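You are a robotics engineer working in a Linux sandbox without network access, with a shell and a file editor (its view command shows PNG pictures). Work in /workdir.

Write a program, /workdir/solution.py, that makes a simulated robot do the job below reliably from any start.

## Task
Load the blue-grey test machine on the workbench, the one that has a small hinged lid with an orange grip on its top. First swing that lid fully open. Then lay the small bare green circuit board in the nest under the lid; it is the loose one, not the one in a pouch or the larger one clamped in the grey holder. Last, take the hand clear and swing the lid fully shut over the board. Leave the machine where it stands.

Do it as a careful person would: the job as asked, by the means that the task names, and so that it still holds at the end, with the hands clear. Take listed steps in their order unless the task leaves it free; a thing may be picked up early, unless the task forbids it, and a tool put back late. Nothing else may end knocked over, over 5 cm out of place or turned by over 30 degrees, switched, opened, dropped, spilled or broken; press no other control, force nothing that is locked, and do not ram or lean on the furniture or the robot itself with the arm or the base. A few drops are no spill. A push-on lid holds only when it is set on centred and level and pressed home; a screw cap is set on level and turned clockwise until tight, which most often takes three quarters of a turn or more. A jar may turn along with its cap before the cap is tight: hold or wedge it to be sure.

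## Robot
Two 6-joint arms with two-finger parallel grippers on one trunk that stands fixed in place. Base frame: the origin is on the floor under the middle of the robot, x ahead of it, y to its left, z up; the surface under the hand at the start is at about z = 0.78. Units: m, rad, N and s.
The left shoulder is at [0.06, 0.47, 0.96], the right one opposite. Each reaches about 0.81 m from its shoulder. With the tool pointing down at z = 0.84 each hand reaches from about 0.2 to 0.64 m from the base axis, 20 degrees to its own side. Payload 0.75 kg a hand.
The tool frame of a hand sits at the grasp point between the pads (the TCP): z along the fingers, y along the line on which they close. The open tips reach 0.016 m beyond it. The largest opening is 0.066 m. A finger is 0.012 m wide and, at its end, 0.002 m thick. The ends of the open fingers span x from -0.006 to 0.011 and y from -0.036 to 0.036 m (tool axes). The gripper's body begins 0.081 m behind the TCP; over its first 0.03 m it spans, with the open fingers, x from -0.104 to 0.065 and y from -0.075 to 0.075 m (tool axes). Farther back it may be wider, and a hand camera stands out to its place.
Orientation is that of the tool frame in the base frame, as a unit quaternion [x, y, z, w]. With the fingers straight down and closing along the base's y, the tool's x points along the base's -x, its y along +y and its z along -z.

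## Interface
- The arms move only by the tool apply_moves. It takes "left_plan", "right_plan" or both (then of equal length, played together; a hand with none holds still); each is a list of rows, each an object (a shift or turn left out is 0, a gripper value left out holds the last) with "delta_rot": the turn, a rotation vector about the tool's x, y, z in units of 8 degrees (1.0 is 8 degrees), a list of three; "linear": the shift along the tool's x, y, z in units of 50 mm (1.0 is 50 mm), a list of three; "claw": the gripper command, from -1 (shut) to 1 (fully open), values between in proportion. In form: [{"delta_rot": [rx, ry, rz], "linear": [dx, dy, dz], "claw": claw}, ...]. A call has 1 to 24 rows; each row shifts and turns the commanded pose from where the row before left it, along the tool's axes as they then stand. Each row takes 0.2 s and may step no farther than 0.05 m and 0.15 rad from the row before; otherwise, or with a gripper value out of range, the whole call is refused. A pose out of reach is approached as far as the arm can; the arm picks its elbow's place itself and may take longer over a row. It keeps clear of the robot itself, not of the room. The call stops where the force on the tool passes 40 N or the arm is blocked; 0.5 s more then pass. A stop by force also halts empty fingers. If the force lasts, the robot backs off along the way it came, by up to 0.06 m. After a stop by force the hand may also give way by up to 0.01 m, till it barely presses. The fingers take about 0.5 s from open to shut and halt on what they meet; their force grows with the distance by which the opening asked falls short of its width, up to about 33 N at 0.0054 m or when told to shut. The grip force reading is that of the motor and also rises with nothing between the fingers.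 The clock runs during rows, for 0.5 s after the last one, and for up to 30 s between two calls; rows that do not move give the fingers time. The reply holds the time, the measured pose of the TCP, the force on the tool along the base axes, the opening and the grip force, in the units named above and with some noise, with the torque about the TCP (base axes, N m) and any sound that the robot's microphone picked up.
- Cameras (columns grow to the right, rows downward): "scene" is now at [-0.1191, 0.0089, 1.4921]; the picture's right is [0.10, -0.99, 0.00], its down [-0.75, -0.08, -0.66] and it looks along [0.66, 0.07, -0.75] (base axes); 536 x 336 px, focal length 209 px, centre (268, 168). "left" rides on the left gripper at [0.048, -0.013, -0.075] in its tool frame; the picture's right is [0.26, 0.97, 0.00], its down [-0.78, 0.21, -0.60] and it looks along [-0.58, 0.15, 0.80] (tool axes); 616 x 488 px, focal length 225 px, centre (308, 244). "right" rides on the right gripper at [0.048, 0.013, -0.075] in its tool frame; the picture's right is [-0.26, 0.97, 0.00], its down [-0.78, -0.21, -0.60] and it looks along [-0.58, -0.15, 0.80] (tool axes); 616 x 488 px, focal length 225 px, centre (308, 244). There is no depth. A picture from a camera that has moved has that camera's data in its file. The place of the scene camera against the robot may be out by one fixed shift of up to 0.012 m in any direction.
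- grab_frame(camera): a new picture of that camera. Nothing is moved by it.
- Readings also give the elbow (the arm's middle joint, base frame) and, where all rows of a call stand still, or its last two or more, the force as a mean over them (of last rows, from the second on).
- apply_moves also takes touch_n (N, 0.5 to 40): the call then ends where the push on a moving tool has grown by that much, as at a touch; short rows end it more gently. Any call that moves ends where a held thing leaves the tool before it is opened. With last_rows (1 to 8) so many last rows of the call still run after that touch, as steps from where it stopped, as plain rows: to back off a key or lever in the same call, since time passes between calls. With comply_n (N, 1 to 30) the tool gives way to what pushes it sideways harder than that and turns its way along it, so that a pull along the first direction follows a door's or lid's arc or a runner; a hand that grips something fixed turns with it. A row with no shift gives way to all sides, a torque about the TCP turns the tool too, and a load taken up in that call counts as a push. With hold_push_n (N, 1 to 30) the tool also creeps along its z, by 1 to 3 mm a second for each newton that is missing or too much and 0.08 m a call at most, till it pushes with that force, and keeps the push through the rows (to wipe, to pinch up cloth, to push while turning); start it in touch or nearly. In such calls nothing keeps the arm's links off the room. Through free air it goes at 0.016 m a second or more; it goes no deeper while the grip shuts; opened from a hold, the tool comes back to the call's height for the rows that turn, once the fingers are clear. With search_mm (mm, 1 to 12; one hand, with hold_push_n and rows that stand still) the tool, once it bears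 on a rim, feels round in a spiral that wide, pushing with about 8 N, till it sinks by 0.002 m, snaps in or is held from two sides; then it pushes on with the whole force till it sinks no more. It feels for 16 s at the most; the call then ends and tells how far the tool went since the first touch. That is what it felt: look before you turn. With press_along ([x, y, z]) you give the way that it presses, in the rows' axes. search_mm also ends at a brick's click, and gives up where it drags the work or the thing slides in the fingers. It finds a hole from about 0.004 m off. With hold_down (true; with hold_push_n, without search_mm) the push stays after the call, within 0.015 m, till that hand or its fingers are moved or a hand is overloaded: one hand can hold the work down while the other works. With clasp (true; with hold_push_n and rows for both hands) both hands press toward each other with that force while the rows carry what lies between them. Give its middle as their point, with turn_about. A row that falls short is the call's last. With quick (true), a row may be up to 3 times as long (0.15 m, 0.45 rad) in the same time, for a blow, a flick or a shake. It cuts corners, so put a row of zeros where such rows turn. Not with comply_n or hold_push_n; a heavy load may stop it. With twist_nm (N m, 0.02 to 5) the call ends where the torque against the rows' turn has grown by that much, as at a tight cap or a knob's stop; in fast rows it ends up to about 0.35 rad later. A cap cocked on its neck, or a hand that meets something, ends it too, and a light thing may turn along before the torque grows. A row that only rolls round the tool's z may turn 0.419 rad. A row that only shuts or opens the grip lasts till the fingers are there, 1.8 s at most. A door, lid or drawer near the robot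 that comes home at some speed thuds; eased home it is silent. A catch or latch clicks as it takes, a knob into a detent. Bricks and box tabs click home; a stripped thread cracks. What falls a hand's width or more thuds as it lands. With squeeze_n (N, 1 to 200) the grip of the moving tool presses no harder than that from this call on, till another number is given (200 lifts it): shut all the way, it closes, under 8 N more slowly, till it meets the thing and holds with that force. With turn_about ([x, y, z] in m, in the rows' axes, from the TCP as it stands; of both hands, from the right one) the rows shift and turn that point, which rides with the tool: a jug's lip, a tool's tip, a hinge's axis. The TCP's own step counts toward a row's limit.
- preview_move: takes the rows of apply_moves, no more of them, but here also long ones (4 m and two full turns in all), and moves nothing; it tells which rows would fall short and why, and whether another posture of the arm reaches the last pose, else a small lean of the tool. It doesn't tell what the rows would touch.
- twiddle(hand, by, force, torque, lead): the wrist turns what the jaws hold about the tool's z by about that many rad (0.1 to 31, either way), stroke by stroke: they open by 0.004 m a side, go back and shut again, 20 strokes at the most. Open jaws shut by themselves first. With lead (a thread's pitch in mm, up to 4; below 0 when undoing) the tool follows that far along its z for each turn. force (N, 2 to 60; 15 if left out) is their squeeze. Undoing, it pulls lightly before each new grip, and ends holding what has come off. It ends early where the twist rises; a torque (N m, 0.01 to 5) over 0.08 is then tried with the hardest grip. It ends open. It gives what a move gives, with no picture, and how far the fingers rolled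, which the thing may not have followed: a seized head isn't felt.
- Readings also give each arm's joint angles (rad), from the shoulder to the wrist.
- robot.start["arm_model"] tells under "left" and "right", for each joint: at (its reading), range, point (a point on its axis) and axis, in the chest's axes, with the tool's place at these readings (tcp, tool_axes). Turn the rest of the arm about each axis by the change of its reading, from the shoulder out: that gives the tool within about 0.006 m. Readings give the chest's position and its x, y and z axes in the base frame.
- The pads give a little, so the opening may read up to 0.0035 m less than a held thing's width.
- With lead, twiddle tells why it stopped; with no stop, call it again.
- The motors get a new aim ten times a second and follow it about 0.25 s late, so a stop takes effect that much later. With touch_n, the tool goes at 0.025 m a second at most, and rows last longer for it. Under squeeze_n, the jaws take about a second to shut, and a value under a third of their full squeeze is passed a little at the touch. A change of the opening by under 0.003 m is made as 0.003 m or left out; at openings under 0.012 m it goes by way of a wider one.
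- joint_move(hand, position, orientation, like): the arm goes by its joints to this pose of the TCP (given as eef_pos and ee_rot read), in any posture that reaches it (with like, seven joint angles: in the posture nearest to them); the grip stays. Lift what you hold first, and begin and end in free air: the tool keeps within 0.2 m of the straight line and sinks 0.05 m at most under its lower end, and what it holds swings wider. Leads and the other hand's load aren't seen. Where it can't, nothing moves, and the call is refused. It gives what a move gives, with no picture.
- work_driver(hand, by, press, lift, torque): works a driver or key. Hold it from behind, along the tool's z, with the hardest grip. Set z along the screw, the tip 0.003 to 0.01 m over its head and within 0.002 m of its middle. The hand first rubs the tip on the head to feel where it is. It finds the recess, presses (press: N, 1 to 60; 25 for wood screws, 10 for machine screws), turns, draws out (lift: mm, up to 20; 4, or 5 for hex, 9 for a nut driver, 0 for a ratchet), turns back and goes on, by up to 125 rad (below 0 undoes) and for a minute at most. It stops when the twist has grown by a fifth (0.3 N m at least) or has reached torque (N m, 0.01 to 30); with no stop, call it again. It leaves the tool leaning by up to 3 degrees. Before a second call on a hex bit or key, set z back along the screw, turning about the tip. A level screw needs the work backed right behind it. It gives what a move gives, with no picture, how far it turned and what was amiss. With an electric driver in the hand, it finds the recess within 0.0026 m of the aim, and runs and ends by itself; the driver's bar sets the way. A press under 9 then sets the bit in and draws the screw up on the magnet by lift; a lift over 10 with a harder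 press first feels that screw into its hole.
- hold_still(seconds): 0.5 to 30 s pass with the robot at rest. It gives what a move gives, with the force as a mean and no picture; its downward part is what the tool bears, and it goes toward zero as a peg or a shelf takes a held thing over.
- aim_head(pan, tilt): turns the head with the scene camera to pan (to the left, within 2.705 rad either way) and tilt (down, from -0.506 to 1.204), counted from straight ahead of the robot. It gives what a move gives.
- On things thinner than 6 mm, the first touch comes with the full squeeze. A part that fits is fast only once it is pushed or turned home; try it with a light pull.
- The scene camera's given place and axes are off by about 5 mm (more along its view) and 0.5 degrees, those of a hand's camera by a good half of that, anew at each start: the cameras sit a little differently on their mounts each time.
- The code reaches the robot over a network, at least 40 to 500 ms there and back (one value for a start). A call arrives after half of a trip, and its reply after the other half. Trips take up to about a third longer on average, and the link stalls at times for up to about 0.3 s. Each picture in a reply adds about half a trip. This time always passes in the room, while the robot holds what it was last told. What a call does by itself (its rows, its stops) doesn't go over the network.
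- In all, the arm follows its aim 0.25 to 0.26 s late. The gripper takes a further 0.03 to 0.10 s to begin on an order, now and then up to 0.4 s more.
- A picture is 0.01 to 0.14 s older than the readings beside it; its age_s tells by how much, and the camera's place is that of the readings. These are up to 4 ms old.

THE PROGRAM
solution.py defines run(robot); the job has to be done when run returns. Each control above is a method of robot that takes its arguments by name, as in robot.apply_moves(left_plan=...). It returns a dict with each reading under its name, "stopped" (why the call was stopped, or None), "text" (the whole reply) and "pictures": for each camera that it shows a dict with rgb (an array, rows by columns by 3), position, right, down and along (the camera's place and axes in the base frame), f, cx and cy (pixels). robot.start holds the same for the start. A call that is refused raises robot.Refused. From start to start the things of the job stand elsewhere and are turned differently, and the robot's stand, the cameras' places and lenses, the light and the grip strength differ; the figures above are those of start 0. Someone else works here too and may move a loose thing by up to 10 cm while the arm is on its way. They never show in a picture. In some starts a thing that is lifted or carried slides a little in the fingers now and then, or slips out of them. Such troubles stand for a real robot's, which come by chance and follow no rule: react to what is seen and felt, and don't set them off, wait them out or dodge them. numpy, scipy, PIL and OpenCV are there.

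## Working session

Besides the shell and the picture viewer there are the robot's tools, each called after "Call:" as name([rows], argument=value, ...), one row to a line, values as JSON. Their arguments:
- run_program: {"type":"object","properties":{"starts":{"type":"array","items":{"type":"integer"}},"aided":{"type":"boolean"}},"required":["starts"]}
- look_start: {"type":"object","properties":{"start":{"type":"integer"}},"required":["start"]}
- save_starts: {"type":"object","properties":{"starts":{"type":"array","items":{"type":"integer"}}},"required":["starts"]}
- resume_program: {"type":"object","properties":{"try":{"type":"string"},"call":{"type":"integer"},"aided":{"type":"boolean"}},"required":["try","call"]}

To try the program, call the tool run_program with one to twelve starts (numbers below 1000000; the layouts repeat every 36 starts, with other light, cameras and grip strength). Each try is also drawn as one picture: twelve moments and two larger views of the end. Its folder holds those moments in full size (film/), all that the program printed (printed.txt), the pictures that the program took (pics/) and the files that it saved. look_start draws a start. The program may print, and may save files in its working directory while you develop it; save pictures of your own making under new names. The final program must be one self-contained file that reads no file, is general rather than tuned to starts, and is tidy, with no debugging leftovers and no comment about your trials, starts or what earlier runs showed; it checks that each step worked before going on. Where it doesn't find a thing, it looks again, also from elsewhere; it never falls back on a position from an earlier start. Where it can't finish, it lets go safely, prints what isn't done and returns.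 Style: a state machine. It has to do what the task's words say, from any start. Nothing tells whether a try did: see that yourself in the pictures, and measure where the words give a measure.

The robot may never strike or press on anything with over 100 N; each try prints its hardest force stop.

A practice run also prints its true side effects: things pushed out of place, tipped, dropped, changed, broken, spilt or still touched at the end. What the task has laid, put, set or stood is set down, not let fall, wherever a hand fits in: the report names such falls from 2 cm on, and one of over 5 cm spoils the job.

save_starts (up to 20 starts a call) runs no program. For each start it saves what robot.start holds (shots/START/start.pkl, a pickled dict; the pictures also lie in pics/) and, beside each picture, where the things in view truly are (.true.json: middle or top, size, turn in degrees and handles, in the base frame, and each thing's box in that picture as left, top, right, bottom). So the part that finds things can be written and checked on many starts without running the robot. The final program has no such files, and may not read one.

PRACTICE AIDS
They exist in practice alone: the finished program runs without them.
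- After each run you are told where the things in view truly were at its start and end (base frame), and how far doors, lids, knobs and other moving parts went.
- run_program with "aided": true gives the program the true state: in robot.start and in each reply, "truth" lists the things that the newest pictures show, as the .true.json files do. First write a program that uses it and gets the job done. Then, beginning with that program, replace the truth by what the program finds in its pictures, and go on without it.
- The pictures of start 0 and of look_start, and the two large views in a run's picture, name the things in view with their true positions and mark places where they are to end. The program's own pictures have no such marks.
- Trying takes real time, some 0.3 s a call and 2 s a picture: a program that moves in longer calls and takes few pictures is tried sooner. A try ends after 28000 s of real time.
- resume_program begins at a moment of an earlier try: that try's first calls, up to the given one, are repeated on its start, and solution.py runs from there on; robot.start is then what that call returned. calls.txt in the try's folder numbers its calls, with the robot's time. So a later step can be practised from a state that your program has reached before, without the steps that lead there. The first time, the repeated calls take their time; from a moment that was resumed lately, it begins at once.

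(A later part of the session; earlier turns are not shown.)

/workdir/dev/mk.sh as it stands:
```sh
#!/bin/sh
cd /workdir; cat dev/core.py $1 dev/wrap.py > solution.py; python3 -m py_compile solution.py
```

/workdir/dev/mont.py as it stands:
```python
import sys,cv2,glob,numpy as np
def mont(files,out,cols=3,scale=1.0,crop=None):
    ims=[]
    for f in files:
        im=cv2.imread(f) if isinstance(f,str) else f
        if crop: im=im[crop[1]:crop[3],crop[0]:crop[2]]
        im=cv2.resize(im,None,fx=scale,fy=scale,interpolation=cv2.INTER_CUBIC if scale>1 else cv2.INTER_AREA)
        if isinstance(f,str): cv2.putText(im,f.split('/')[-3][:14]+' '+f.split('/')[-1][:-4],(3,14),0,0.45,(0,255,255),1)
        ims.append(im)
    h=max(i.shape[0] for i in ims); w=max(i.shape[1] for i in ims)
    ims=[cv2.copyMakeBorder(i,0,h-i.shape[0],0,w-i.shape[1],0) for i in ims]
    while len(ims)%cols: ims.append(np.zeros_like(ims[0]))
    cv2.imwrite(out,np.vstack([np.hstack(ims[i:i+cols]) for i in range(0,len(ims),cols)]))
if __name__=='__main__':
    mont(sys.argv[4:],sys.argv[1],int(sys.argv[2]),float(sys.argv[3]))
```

```bash
cd /workdir; cat dev/wrap.py dev/inject.py; cat dev/sum.py
```

```text
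# ================= development wrapper (not part of the final program)
import pickle as _pickle, time as _time, traceback as _tb
np.set_printoptions(precision=1, suppress=True, linewidth=200)
_LOG = []
import builtins as _b
_DBG = open('debug.txt', 'w')
def print(*a):
    _b.print(*a, file=_DBG, flush=True)
    if a and isinstance(a[0], str) and not a[0].startswith((' ', '==', 'in hand', 'corners', 'cands')): _b.print(*a)
_T = {}
def _mm(v): return np.round(np.r_[np.array(v[:3]) * 1000, np.array(v[3:]) / DEG], 1)
def _truth(r):
    t = r.get('truth')
    if isinstance(t, dict): t = t['things']
    for x in t or []: _T[x['name']] = x
    return {x['name']: x for x in t or []}
class _Robot:
    def __init__(s, r): s.r = r; s.start = r.start; s.Refused = r.Refused; s.n = 0; s.t = 0; _truth(r.start)
    def __getattr__(s, name):
        f = getattr(s.r, name)
        def g(**kw):
            r = f(**kw); s.n += 1; s.t = r.get('time', s.t)
            extra = [l for l in r['text'].split('\n') if l and not l.startswith(('left', 'right', 'chest', 'head', 'time'))] if name != 'grab_frame' else []
            if extra: print('      text:', extra)
            t = _truth(r)
            if name == 'grab_frame' and t:
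                b = t.get('radio module'); l = t.get('tester lid')
                print('      TRUE', 'board %s yaw %s tilt %s' % (b['centre'], b['yaw'] + 90, b['tilt']) if b else '', 'lid %s' % l['now'] if l else '')
            s.last = r
            return r
        return g
def _patch(cls, name):
    def deco(f):
        old = getattr(cls, name)
        setattr(cls, name, lambda self, *a, **k: f(old, self, *a, **k))
    return deco
@_patch(Arm, 'push')
def _(old, s, *goals, **k):
    lag = old(s, *goals, **k)
    print(f'   [{s.robot.n} t{s.robot.t}] {s.side} -> {goals[-1][:3,3]*1000} miss {-_mm(gap(goals[-1], s.hand))} w {s.opening*1000:.1f} F {s.robot.last[s.side+"_wrist_force"]}')
    return lag
@_patch(Arm, 'shut')
def _(old, s, q):
    old(s, q); print(f'   [{s.robot.n}] {s.side} shut {q}: w {s.opening*1000:.1f} force {s.robot.last[s.side+"_gripper_force"]}')
@_patch(Arm, 'look')
def _(old, s):
    m = len(s.mount_shifts); p = old(s); p.n = s.robot.n; p.side = s.side
    if len(s.mount_shifts) != m: print(f'   mount {s.side} {m}', _mm(s.mount_shifts[-1]), 'first', _mm(s.mount_shifts[0]))
    _LOG.append(dict(kind='look', n=p.n, side=s.side, camera=p.camera, read=s.read, joints=s.joints, mount=s.mount, opening=s.opening, truth=dict(_T)))
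    return p
@_patch(Arm, 'sight')
def _(old, s, picture, place, *a, **k):
    h = s.hand; t = _time.process_time(); out = old(s, picture, place, *a, **k); fit = out[1]
    print(f'   [{picture.n}] sight {s.side} {"machine" if fit.hinged else "board"} share {fit.share:.2f} n {fit.count} lid {fit.angle/DEG:.1f} innov {_mm(untwist(inv(fit.guess) @ fit.place))} dhand {_mm(gap(s.hand, h))} err {_mm(gap(s.hand, s.read))}',
          '' if out[0] is None else f'at {out[0][:3,3]*1000} yaw {yaw_of(out[0])/DEG:.1f}', f'{_time.process_time()-t:.1f}s')
    return out
for _s in State:
    if hasattr(Job, _s.name.lower()):
        @_patch(Job, _s.name.lower())
        def _(old, s, _n=_s.name):
            print(f'== {_n} call {s.robot.n} t {s.robot.t}'); return old(s)
@_patch(Job, 'watch_machine')
def _(old, s):
    p = old(s); print(f'   LID MEASURED {s.lid_angle/DEG:.1f}'); return p
@_patch(Arm, 'set_down')
def _(old, s, *a, **k):
    h = old(s, *a, **k); print(f'   SET DOWN at {h*1000:.1f}'); return h
_fit_init = Fit.__init__
def _init(s, picture, *a, **k):
    _fit_init(s, picture, *a, **k)
    if s.doubt is SWING_DOUBT: print(f'   SWING FIT share {s.share:.2f} n {s.count} guess {a[4]/DEG:.1f} lid {s.angle/DEG:.1f}', _mm(untwist(inv(s.guess) @ s.place)))
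    _LOG.append(dict(kind='fit', n=getattr(picture, 'n', -1), side=getattr(picture, 'side', 'scene'), machine=bool(s.hinged), guess=s.guess, place=s.place, angle=s.angle, doubt=s.doubt, share=s.share, count=s.count, fingers=[(f.shade, (f.corners * 1000).tolist(), p) for f, p in picture.fingers]))
Fit.__init__ = _init
@_patch(Job, 'in_nest')
def _(old, s, b):
    r = old(s, b); print('   in_nest', r, _mm(untwist(inv(s.machine @ NEST) @ b))); return r
@_patch(Job, 'hand_for')
def _(old, s, b):
    return old(s, b)
@_patch(Job, 'put_board')
def _(old, s, b):
    print('   put held', _mm(untwist(s.held)), 'last fit', _mm(untwist(inv(_LOG[-1]['guess']) @ _LOG[-1]['place'])), round(_LOG[-1]['share'], 2)); return old(s, b)
_run = run
def run(robot):
    try: _run(_Robot(robot))
    except Exception: print(_tb.format_exc())
    _pickle.dump(_LOG, open('log.pkl', 'wb'))


# ================= development only: let the board go on its way to the nest, to practise the recovery
_DROPS = dict(left=3, lo=-0.100, hi=-0.040, halt=True)
class _Halt(BaseException): pass
_carry = Job.carry
def _carry_inj(s, *hands, within=None):
    arm = s.arm; goal = hands[-1]
    if _DROPS['left'] and s.over_machine(goal) and not s.over_machine(arm.hand):
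        _DROPS['left'] -= 1
        rng = _DROPS.setdefault('rng', np.random.default_rng(int(s.robot.start['pictures']['scene']['rgb'].sum())))
        x = rng.uniform(_DROPS['lo'], _DROPS['hi'])
        x0, x1 = [(inv(s.machine) @ h)[0, 3] for h in (arm.hand, goal)]
        send = arm.send
        def send2(rows, **k):
            i = int(np.clip(round((x - x0) / (x1 - x0) * len(rows) + 0.3), 0, len(rows) - 1))
            for r in rows[i:]: r['claw'] = -0.05
            print(f'INJECT x {x*1000:.0f} row {i} of {len(rows)}')
            send(rows, **k)
        arm.send = send2
        try: arm.move(goal, step=0.014)
        finally: del arm.send; s.board = arm.hand @ s.held
        r = s.robot.grab_frame(camera='scene'); t = _T.get('radio module'); m = _T.get('module tester')
        if t:
            print('DROPPED call', s.robot.n, 'at', np.round((np.array(t['centre']) - [*m['centre'][:2], 0.78]) * 1000), 'yaw', t['yaw'] + 90, 'tilt', t['tilt'], 'z', t.get('foot_top_z'))
            if _DROPS['halt'] and t['tilt'] > 25: raise _Halt
        raise Trouble('injected slip')
    return _carry(s, *hands, within=within)
Job.carry = _carry_inj
_run0 = run
def run(robot):
    try: _run0(robot)
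    except _Halt: pass
"""short digest of runs: sum.py 015"""
import sys,glob,re
for d in sorted(sum((glob.glob(f'runs/{a}_*') for a in sys.argv[1:]),[])):
    t=open(d+'/debug.txt').read(); f=lambda p:' '.join(re.findall(p,t))
    print(d[5:],'|',' '.join(''.join(w[0] for w in x.split('_')) for x in re.findall(r'== (\w+)',t)))
    print('   lid',f(r'LID MEASURED (\S+)'),'| w',f(r'shut \d+: w (\S+)'),'| down',f(r'SET DOWN at (\S+)'))
    ms=[float(x) for x in re.findall(r'machine share (\S+) n \d{3}',t)]
    print('   machine share',min(ms,default=0),'board',f(r'board share (\S+)'),'| nest',re.findall(r'in_nest True (.*)',t),'| hand',re.findall(r'last fit (.*)',t)[-1:])
```

```bash
cd /workdir; ls dev shots; grep -l -i resume dev/* ; ls runs/017_start9; sed -n 60,75p runs/017_start9/calls.txt; tail -12 runs/017_start9/debug.txt; cat dev/show.py
```

```text
dev:
D.pkl
DG.pkl
base.py
cal.py
col.py
core.py
core_v1.py
core_v2.py
core_v3.py
core_v4.py
data.py
e1.py
e2.py
e3.py
e4.py
e5.py
e6.py
e7.py
fitfing.py
geo.py
geo2.py
inhand.py
inject.py
mk.sh
model.py
mont.py
parts.py
show.py
sum.py
t1.py
t10.py
t11.py
t2.py
t3.py
t4.py
t5.py
t6.py
t7.py
t8.py
t9.py
vis.py
wrap.py
zoom.py

shots:
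0
1
10
11
12
13
14
15
16
17
18
19
2
20
21
22
23
24
25
26
27
28
29
3
30
31
32
33
34
35
4
5
6
7
8
9
calls.txt
debug.txt
film
film.png
log.pkl
pics
printed.txt
solution.py
60 105.5 s apply_moves
61 108.6 s apply_moves
62 109.7 s apply_moves
63 110.5 s apply_moves
64 111.8 s apply_moves
65 112.9 s apply_moves
66 115.2 s apply_moves
67 115.3 s grab_frame
   [60 t105.5] left -> [314.   18.8 777.4] miss [ 0.6 -1.5  3.4 -0.2 -0.2  0.2] w 38.4 F [-0.4, -4.9, 12.8]
   SET DOWN at -1.1
   [61] left shut 14: w 21.1 force 11.7
   [62 t109.7] left -> [314.   18.8 803.9] miss [ 2.1  1.2 -3.6  0.9 -0.2 -0.3] w 21.1 F [-1.0, 2.6, -9.1]
   [63 t110.5] left -> [314.   18.8 803.9] miss [ 0.5 -0.1 -2.4  0.3 -0.2 -0.3] w 21.1 F [7.1, -18.4, -4.8]
== LAY_BOARD call 63 t 110.5
   [64 t111.8] left -> [319.3  53.  801.5] miss [ 1.1 -0.7  0.8  0.  -0.1 -0. ] w 21.1 F [6.6, -17.7, -5.4]
   [65 t112.9] left -> [319.3  53.  840.9] miss [ 0.3 -1.5  0.1 -0.4 -0.2 -0.1] w 21.1 F [-0.5, 2.6, -8.7]
INJECT x -81 row 4 of 8
   [66 t115.2] left -> [422.3  53.3 840.9] miss [-1.7  0.9 -2.8  0.3  0.4  0.1] w 31.2 F [-11.0, 15.8, -0.2]
      TRUE board [0.328, 0.036, 0.783] yaw -8.0 tilt 150 lid 95.0
DROPPED call 67 at [-102.   36.    3.] yaw -8.0 tilt 150 z [0.773, 0.793]
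"""draw the fits of a run: show.py run n1 n2 ... (call numbers) -> v/fit.png"""
import sys,pickle,glob,json; sys.path.insert(0,'dev')
from core import *
from mont import mont
from PIL import Image
def pics(run):
    out={}
    for l in pickle.load(open(run+'/log.pkl','rb')):
        if l['kind']=='look': out[l['n']]=l
    files=[f for f in sorted(glob.glob(run+'/pics/*.png')) if not f.split('/')[-1].startswith('000') and 'scene' not in f]
    for (n,l),f in zip(sorted(out.items()),files): l['file']=f; assert l['side'] in f
    return out
def load(l):
    d=json.load(open(l['file'][:-4]+'.json')); d['rgb']=np.array(Image.open(l['file']).convert('RGB'))
    if 'f' not in d: d.update(f=d.get('focal_px',d.get('focal')))
    p=Picture(d); p.camera=l['camera']; p.raw=d['rgb']
    p.fingers=[(solid, inv(l['mount']) @ pose((0, side * l['opening'] / 2, 0))) for side, solid in FINGERS.items()]
    return p
if __name__=='__main__':
    run='runs/'+sys.argv[1]; P=pics(run); log=pickle.load(open(run+'/log.pkl','rb')); ims=[]
    for n in map(int,sys.argv[2:]):
        p=load(P[n]); im=np.ascontiguousarray(p.raw[...,::-1])
        for f in log:
            if f['kind']=='fit' and f['n']==n:
                o=Outline(p,MACHINE if f['machine'] else BOARD,LID if f['machine'] else (),f['place'],f['angle'],3*MM)
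                for x in o.pixels: im[int(round(x[1])),int(round(x[0]))]=(0,0,255) if f['machine'] else (255,0,255)
        cv2.putText(im,f'{sys.argv[1]} {n}',(3,14),0,0.5,(255,0,0),1); ims.append(im)
    mont(ims,'v/fit.png',min(3,len(ims)),1.0 if len(ims)>2 else 1.5)
```

```bash
cd /workdir; cp dev/core.py dev/core_v5.py; sed -i 's/_DROPS = dict(.*/_DROPS = dict(left=1, lo=-0.086, hi=-0.076, halt=False)/' dev/inject.py; grep -h -E "INJECT|DROPPED" runs/017_*/debug.txt; sh dev/mk.sh dev/inject.py && echo ok
```

```text
INJECT x -84 row 4 of 8
DROPPED call 97 at [-161.   68.    3.] yaw -75.0 tilt 150 z [0.773, 0.793]
INJECT x -51 row 6 of 8
DROPPED call 97 at [-49.  50.  46.] yaw 4.0 tilt 11 z [0.817, 0.835]
INJECT x -80 row 4 of 8
DROPPED call 69 at [-146.   43.    3.] yaw 216.0 tilt 150 z [0.773, 0.793]
INJECT x -99 row 2 of 8
DROPPED call 83 at [-100.   55.    5.] yaw -2.0 tilt 0 z [0.78, 0.79]
INJECT x -85 row 3 of 8
DROPPED call 102 at [-128.   32.    5.] yaw 141.0 tilt 0 z [0.78, 0.79]
INJECT x -84 row 3 of 8
DROPPED call 148 at [-128.   19.    3.] yaw 256.0 tilt 165 z [0.772, 0.793]
INJECT x -88 row 3 of 8
DROPPED call 84 at [-127.   63.    3.] yaw 135.0 tilt 150 z [0.773, 0.793]
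INJECT x -59 row 5 of 8
DROPPED call 66 at [-103.   54.    5.] yaw 189.0 tilt 0 z [0.78, 0.79]
INJECT x -85 row 3 of 8
DROPPED call 88 at [-131.   75.    5.] yaw 24.0 tilt 0 z [0.78, 0.79]
INJECT x -76 row 4 of 8
DROPPED call 107 at [-116.   58.    3.] yaw -66.0 tilt 165 z [0.772, 0.793]
INJECT x -56 row 6 of 8
DROPPED call 67 at [-52.  52.  46.] yaw 180.0 tilt 16 z [0.816, 0.837]
INJECT x -81 row 4 of 8
DROPPED call 67 at [-102.   36.    3.] yaw -8.0 tilt 150 z [0.773, 0.793]
ok
```

Call:
run_program(starts=[9,11,20,23], aided=true)

```text
start 9: the program ran to its end; ended at 218 s after 140 calls; force stops 0; side effects: none; picture: runs/018_start9/film.png
truly, at the start (base frame, m): tester lid middle [0.399, 0.052, 0.84], turned to -0.0 degrees (shut 0.0, open 95.0); radio module middle [0.453, -0.195, 0.785], turned -76.0 degrees; tester nest top [0.408, 0.052, 0.817], turned -90.0 degrees; flash button middle [0.378, -0.058, 0.816], slid to -0.0 (shut 0.0, open 0.002); tester power switch middle [0.428, -0.072, 0.828], turned to -0.0 degrees (shut 0.0, open 50.0); test button middle [0.378, -0.018, 0.816], slid to -0.0 (shut 0.0, open 0.002); voltage dial middle [0.43, -0.022, 0.823], turned to 0.0 degrees (shut 0.0, open 270.0); module tester middle [0.43, 0.0, 0.818], turned -90.0 degrees; tester pressure plate middle [0.408, 0.052, 0.826], slid to -0.0 (shut 0.0, open 0.012); clock module middle [0.38, -0.3, 0.785], turned -70.0 degrees; unsealed pouch middle [0.565, -0.18, 0.786], turned -92.0 degrees; breadboard middle [0.575, -0.103, 0.784], turned -83.0 degrees; unsealed pouch middle [0.565, -0.27, 0.786], turned -87.0 degrees; module tester cord middle [0.632, -0.036, 0.809]; relay module middle [0.55, 0.1, 0.789], turned -102.0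 degrees; relay module middle [0.56, 0.16, 0.789], turned -85.0 degrees
truly, at the end (base frame, m): tester lid middle [0.399, 0.053, 0.84], turned to 0.0 degrees (shut 0.0, open 95.0); radio module middle [0.411, 0.054, 0.822], turned 89.0 degrees; tester nest top [0.409, 0.053, 0.817], turned -90.0 degrees; clock module middle [0.38, -0.3, 0.785], turned -70.0 degrees; flash button middle [0.378, -0.057, 0.816], slid to -0.0 (shut 0.0, open 0.002); tester pressure plate middle [0.409, 0.053, 0.829], slid to 0.0029 (shut 0.0, open 0.012); tester power switch middle [0.428, -0.071, 0.828], turned to -0.0 degrees (shut 0.0, open 50.0); index card middle [0.54, -0.38, 0.78], turned -87.0 degrees; unsealed pouch middle [0.565, -0.27, 0.786], turned -87.0 degrees; test button middle [0.378, -0.017, 0.816], slid to -0.0 (shut 0.0, open 0.002); solvent tray middle [0.52, -0.514, 0.79], turned -90.0 degrees; motor multipack middle [0.572, 0.444, 0.793], turned -90.0 degrees; voltage dial middle [0.43, -0.021, 0.823], turned to 0.0 degrees (shut 0.0, open 270.0); wifi board multipack middle [0.601, 0.319, 0.791], turned -90.0 degrees; unsealed pouch middle [0.565, -0.18, 0.786], turned -92.0 degrees; relay module middle [0.56, 0.16, 0.789], turned -85.0 degrees
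truly, parts that move: tester lid turns from 0 (shut) to 95 (open) degrees: -0 at the start, -0 to 95 on the way, 0 at the end; flash button slides from 0 (shut) to 2 (open) mm: -0 at the start, -0 to -0 on the way, -0 at the end; tester power switch turns from 0 (shut) to 50 (open) degrees: -0 at the start, -0 to -0 on the way, -0 at the end; test button slides from 0 (shut) to 2 (open) mm: -0 at the start, -0 to -0 on the way, -0 at the end; voltage dial turns from 0 (shut) to 270 (open) degrees: 0 at the start, 0 to 0 on the way, 0 at the end; tester pressure plate slides from 0 (shut) to 12 (open) mm: -0 at the start, -0 to 2.9 on the way, 2.9 at the end; small carton flap turns from 0 (shut) to 88 (open) degrees: 0 at the start, 0 to 0 on the way, 0 at the end
INJECT x -76 row 4 of 8
DROPPED call 70 at [-123.   84.    5.] yaw 106.0 tilt 0 z [0.78, 0.79]
LAY_BOARD: injected slip
Done.

start 11: the program ran to its end; ended at 293 s after 171 calls; force stops 0; side effects: none; picture: runs/018_start11/film.png
truly, at the start (base frame, m): tester lid middle [0.399, 0.052, 0.84], turned to -0.0 degrees (shut 0.0, open 95.0); radio module middle [0.41, -0.229, 0.785], turned -118.0 degrees; tester nest top [0.408, 0.052, 0.817], turned -90.0 degrees; tester pressure plate middle [0.408, 0.052, 0.826], slid to -0.0 (shut 0.0, open 0.012); test button middle [0.378, -0.018, 0.816], slid to -0.0 (shut 0.0, open 0.002); voltage dial middle [0.43, -0.022, 0.823], turned to 0.0 degrees (shut 0.0, open 270.0); module tester middle [0.43, 0.0, 0.818], turned -90.0 degrees; flash button middle [0.378, -0.058, 0.816], slid to -0.0 (shut 0.0, open 0.002); tester power switch middle [0.428, -0.072, 0.828], turned to -0.0 degrees (shut 0.0, open 50.0); relay module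 middle [0.55, 0.1, 0.789], turned -102.0 degrees; relay module middle [0.56, 0.16, 0.789], turned -85.0 degrees; clock module middle [0.38, -0.3, 0.785], turned -70.0 degrees; module tester cord middle [0.632, -0.036, 0.809]; breadboard middle [0.575, -0.103, 0.784], turned -83.0 degrees; wifi board multipack middle [0.601, 0.319, 0.791], turned -90.0 degrees; unsealed pouch middle [0.565, -0.18, 0.786], turned -92.0 degrees
truly, at the end (base frame, m): tester lid middle [0.399, 0.051, 0.84], turned to 0.0 degrees (shut 0.0, open 95.0); radio module middle [0.41, 0.051, 0.822], turned -89.0 degrees; tester nest top [0.408, 0.051, 0.817], turned -90.0 degrees; clock module middle [0.38, -0.3, 0.785], turned -70.0 degrees; flash button middle [0.378, -0.059, 0.816], slid to -0.0 (shut 0.0, open 0.002); tester power switch middle [0.429, -0.073, 0.828], turned to -0.0 degrees (shut 0.0, open 50.0); tester pressure plate middle [0.408, 0.051, 0.829], slid to 0.0029 (shut 0.0, open 0.012); index card middle [0.54, -0.38, 0.78], turned -87.0 degrees; unsealed pouch middle [0.565, -0.27, 0.786], turned -87.0 degrees; test button middle [0.378, -0.019, 0.816], slid to -0.0 (shut 0.0, open 0.002); solvent tray middle [0.52, -0.514, 0.79], turned -90.0 degrees; voltage dial middle [0.43, -0.023, 0.823], turned to 0.0 degrees (shut 0.0, open 270.0); unsealed pouch middle [0.565, -0.18, 0.786], turned -92.0 degrees; motor multipack middle [0.572, 0.444, 0.793], turned -90.0 degrees; wifi board multipack middle [0.601, 0.319, 0.791], turned -90.0 degrees; relay module middle [0.56, 0.16, 0.789], turned -85.0 degrees
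truly, parts that move: tester lid turns from 0 (shut) to 95 (open) degrees: -0 at the start, -0 to 95 on the way, 0 at the end; tester pressure plate slides from 0 (shut) to 12 (open) mm: -0 at the start, -0 to 2.9 on the way, 2.9 at the end; test button slides from 0 (shut) to 2 (open) mm: -0 at the start, -0 to -0 on the way, -0 at the end; voltage dial turns from 0 (shut) to 270 (open) degrees: 0 at the start, 0 to 0 on the way, 0 at the end; flash button slides from 0 (shut) to 2 (open) mm: -0 at the start, -0 to -0 on the way, -0 at the end; tester power switch turns from 0 (shut) to 50 (open) degrees: -0 at the start, -0 to -0 on the way, -0 at the end; small carton flap turns from 0 (shut) to 88 (open) degrees: 0 at the start, 0 to 0 on the way, 0 at the end
INJECT x -82 row 4 of 8
DROPPED call 72 at [-151.   63.    3.] yaw -45.0 tilt 150 z [0.773, 0.793]
LAY_BOARD: injected slip
Done.

start 20: the program ran to its end; ended at 686 s after 250 calls; force stops 0; side effects: radio was dropped, not set down; picture: runs/018_start20/film.png
truly, at the start (base frame, m): tester lid middle [0.399, 0.002, 0.84], turned to -0.0 degrees (shut 0.0, open 95.0); radio module middle [0.439, -0.277, 0.785], turned 41.0 degrees; tester nest top [0.408, 0.002, 0.817], turned -90.0 degrees; tester pressure plate middle [0.408, 0.002, 0.826], slid to -0.0 (shut 0.0, open 0.012); test button middle [0.378, -0.068, 0.816], slid to -0.0 (shut 0.0, open 0.002); voltage dial middle [0.43, -0.072, 0.823], turned to 0.0 degrees (shut 0.0, open 270.0); flash button middle [0.378, -0.108, 0.816], slid to -0.0 (shut 0.0, open 0.002); module tester middle [0.43, -0.05, 0.818], turned -90.0 degrees; relay module middle [0.55, 0.05, 0.789], turned -102.0 degrees; clock module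 middle [0.38, -0.35, 0.785], turned -70.0 degrees; relay module middle [0.56, 0.11, 0.789], turned -85.0 degrees; unsealed pouch middle [0.565, -0.23, 0.786], turned -92.0 degrees; breadboard middle [0.575, -0.153, 0.784], turned -83.0 degrees; unsealed pouch middle [0.565, -0.32, 0.786], turned -87.0 degrees; module tester cord middle [0.632, -0.086, 0.809]
truly, at the end (base frame, m): tester lid middle [0.455, 0.002, 0.89], turned to 95.0 degrees (shut 0.0, open 95.0); radio module middle [0.316, 0.01, 0.79], turned -101.0 degrees; tester nest top [0.409, 0.002, 0.817], turned -90.0 degrees; clock module middle [0.38, -0.35, 0.785], turned -70.0 degrees; flash button middle [0.378, -0.108, 0.816], slid to -0.0 (shut 0.0, open 0.002); test button middle [0.379, -0.068, 0.816], slid to -0.0 (shut 0.0, open 0.002); unsealed pouch middle [0.565, -0.32, 0.786], turned -87.0 degrees; index card middle [0.54, -0.43, 0.78], turned -87.0 degrees; unsealed pouch middle [0.565, -0.23, 0.786], turned -92.0 degrees; module tester middle [0.431, -0.05, 0.818], turned -90.0 degrees; motor multipack middle [0.572, 0.394, 0.793], turned -90.0 degrees; tester pressure plate middle [0.44, 0.002, 0.882], slid to -0.0 (shut 0.0, open 0.012); wifi board multipack middle [0.601, 0.269, 0.791], turned -90.0 degrees; solvent tray middle [0.52, -0.564, 0.79], turned -90.0 degrees; breadboard middle [0.575, -0.153, 0.784], turned -83.0 degrees; relay module middle [0.56, 0.11, 0.789], turned -85.0 degrees
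truly, parts that move: tester lid turns from 0 (shut) to 95 (open) degrees: -0 at the start, -0 to 95 on the way, 95 at the end; tester pressure plate slides from 0 (shut) to 12 (open) mm: -0 at the start, -0 to -0 on the way, -0 at the end; test button slides from 0 (shut) to 2 (open) mm: -0 at the start, -0 to -0 on the way, -0 at the end; voltage dial turns from 0 (shut) to 270 (open) degrees: 0 at the start, 0 to 0 on the way, 0 at the end; flash button slides from 0 (shut) to 2 (open) mm: -0 at the start, -0 to -0 on the way, -0 at the end; tester power switch turns from 0 (shut) to 50 (open) degrees: -0 at the start, -0 to -0 on the way, -0 at the end; small carton flap turns from 0 (shut) to 88 (open) degrees: 0 at the start, 0 to 0 on the way, 0 at the end; sprung holder jaw slides from 0 (shut) to 10 (open) mm: -0.2 at the start, -0.2 to -0.2 on the way, -0.2 at the end
INJECT x -79 row 4 of 8
DROPPED call 68 at [-115.   60.   10.] yaw -11.0 tilt 107 z [0.778, 0.802]
LAY_BOARD: injected slip
PICK_BOARD: the board is not where it was
PICK_BOARD: no hand can get at the board
PICK_BOARD: no hand can get at the board
PICK_BOARD: the board is not where it was
PICK_BOARD: no hand can get at the board
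PICK_BOARD: no hand can get at the board
PICK_BOARD: no hand can get at the board
PICK_BOARD: no hand can get at the board
PICK_BOARD: no hand can get at the board
PICK_BOARD: no hand can get at the board
PICK_BOARD: no hand can get at the board
PICK_BOARD: no hand can get at the board
PICK_BOARD: no hand can get at the board
PICK_BOARD: no hand can get at the board
Not done: lay the board in the nest; shut the lid.

start 23: the program ran to its end; ended at 359 s after 239 calls; force stops 1, the hardest at 40 N; side effects: none; picture: runs/018_start23/film.png
truly, at the start (base frame, m): tester lid middle [0.399, 0.052, 0.84], turned to -0.0 degrees (shut 0.0, open 95.0); radio module middle [0.287, -0.258, 0.785], turned 134.0 degrees; tester nest top [0.408, 0.052, 0.817], turned -90.0 degrees; tester pressure plate middle [0.408, 0.052, 0.826], slid to -0.0 (shut 0.0, open 0.012); test button middle [0.378, -0.018, 0.816], slid to -0.0 (shut 0.0, open 0.002); flash button middle [0.378, -0.058, 0.816], slid to -0.0 (shut 0.0, open 0.002); voltage dial middle [0.43, -0.022, 0.823], turned to 0.0 degrees (shut 0.0, open 270.0); module tester middle [0.43, 0.0, 0.818], turned -90.0 degrees; tester power switch middle [0.428, -0.072, 0.828], turned to -0.0 degrees (shut 0.0, open 50.0); relay module middle [0.55, 0.1, 0.789], turned -102.0 degrees; relay module middle [0.56, 0.16, 0.789], turned -85.0 degrees; clock module middle [0.38, -0.3, 0.785], turned -70.0 degrees; unsealed pouch middle [0.565, -0.18, 0.786], turned -92.0 degrees; module tester cord middle [0.632, -0.036, 0.809]; wifi board multipack middle [0.601, 0.319, 0.791], turned -90.0 degrees; breadboard middle [0.575, -0.103, 0.784], turned -83.0 degrees
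truly, at the end (base frame, m): tester lid middle [0.397, 0.054, 0.84], turned to 0.0 degrees (shut 0.0, open 95.0); radio module middle [0.409, 0.054, 0.822], turned -89.0 degrees; tester nest top [0.406, 0.054, 0.817], turned -90.0 degrees; clock module middle [0.38, -0.3, 0.785], turned -70.0 degrees; tester power switch middle [0.426, -0.07, 0.828], turned to -0.0 degrees (shut 0.0, open 50.0); flash button middle [0.376, -0.056, 0.816], slid to -0.0 (shut 0.0, open 0.002); index card middle [0.54, -0.38, 0.78], turned -87.0 degrees; unsealed pouch middle [0.565, -0.27, 0.786], turned -87.0 degrees; tester pressure plate middle [0.406, 0.054, 0.829], slid to 0.0029 (shut 0.0, open 0.012); test button middle [0.376, -0.016, 0.816], slid to -0.0 (shut 0.0, open 0.002); solvent tray middle [0.52, -0.514, 0.79], turned -90.0 degrees; unsealed pouch middle [0.565, -0.18, 0.786], turned -92.0 degrees; voltage dial middle [0.428, -0.02, 0.823], turned to 0.0 degrees (shut 0.0, open 270.0); motor multipack middle [0.572, 0.444, 0.793], turned -90.0 degrees; wifi board multipack middle [0.601, 0.319, 0.791], turned -90.0 degrees; relay module middle [0.56, 0.16, 0.789], turned -85.0 degrees
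truly, parts that move: tester lid turns from 0 (shut) to 95 (open) degrees: -0 at the start, -0 to 95 on the way, 0 at the end; tester pressure plate slides from 0 (shut) to 12 (open) mm: -0 at the start, -0 to 2.9 on the way, 2.9 at the end; test button slides from 0 (shut) to 2 (open) mm: -0 at the start, -0 to -0 on the way, -0 at the end; flash button slides from 0 (shut) to 2 (open) mm: -0 at the start, -0 to -0 on the way, -0 at the end; voltage dial turns from 0 (shut) to 270 (open) degrees: 0 at the start, 0 to 0 on the way, 0 at the end; tester power switch turns from 0 (shut) to 50 (open) degrees: -0 at the start, -0 to -0 on the way, -0 at the end; sprung holder jaw slides from 0 (shut) to 10 (open) mm: -0.2 at the start, -0.2 to -0.2 on the way, -0.2 at the end; small carton flap turns from 0 (shut) to 88 (open) degrees: 0 at the start, 0 to 0 on the way, 0 at the end
PICK_BOARD: the board has moved
PICK_BOARD: the right arm was stopped: stopped in row 1 (right hand): the force on the tool passed its limit at 40 N (the readings are from after the stop); the commanded pose is now the measured one
PASS_BOARD: the right arm was stopped: stopped in row 7 (right hand): the held thing left the tool; the commanded pose is now the measured one
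INJECT x -78 row 4 of 8
DROPPED call 118 at [-145.   48.    3.] yaw 173.0 tilt 150 z [0.773, 0.793]
LAY_BOARD: injected slip
LAY_BOARD: the left arm was stopped: stopped in row 4 (left hand): the held thing left the tool; the commanded pose is now the measured one
Done.
```

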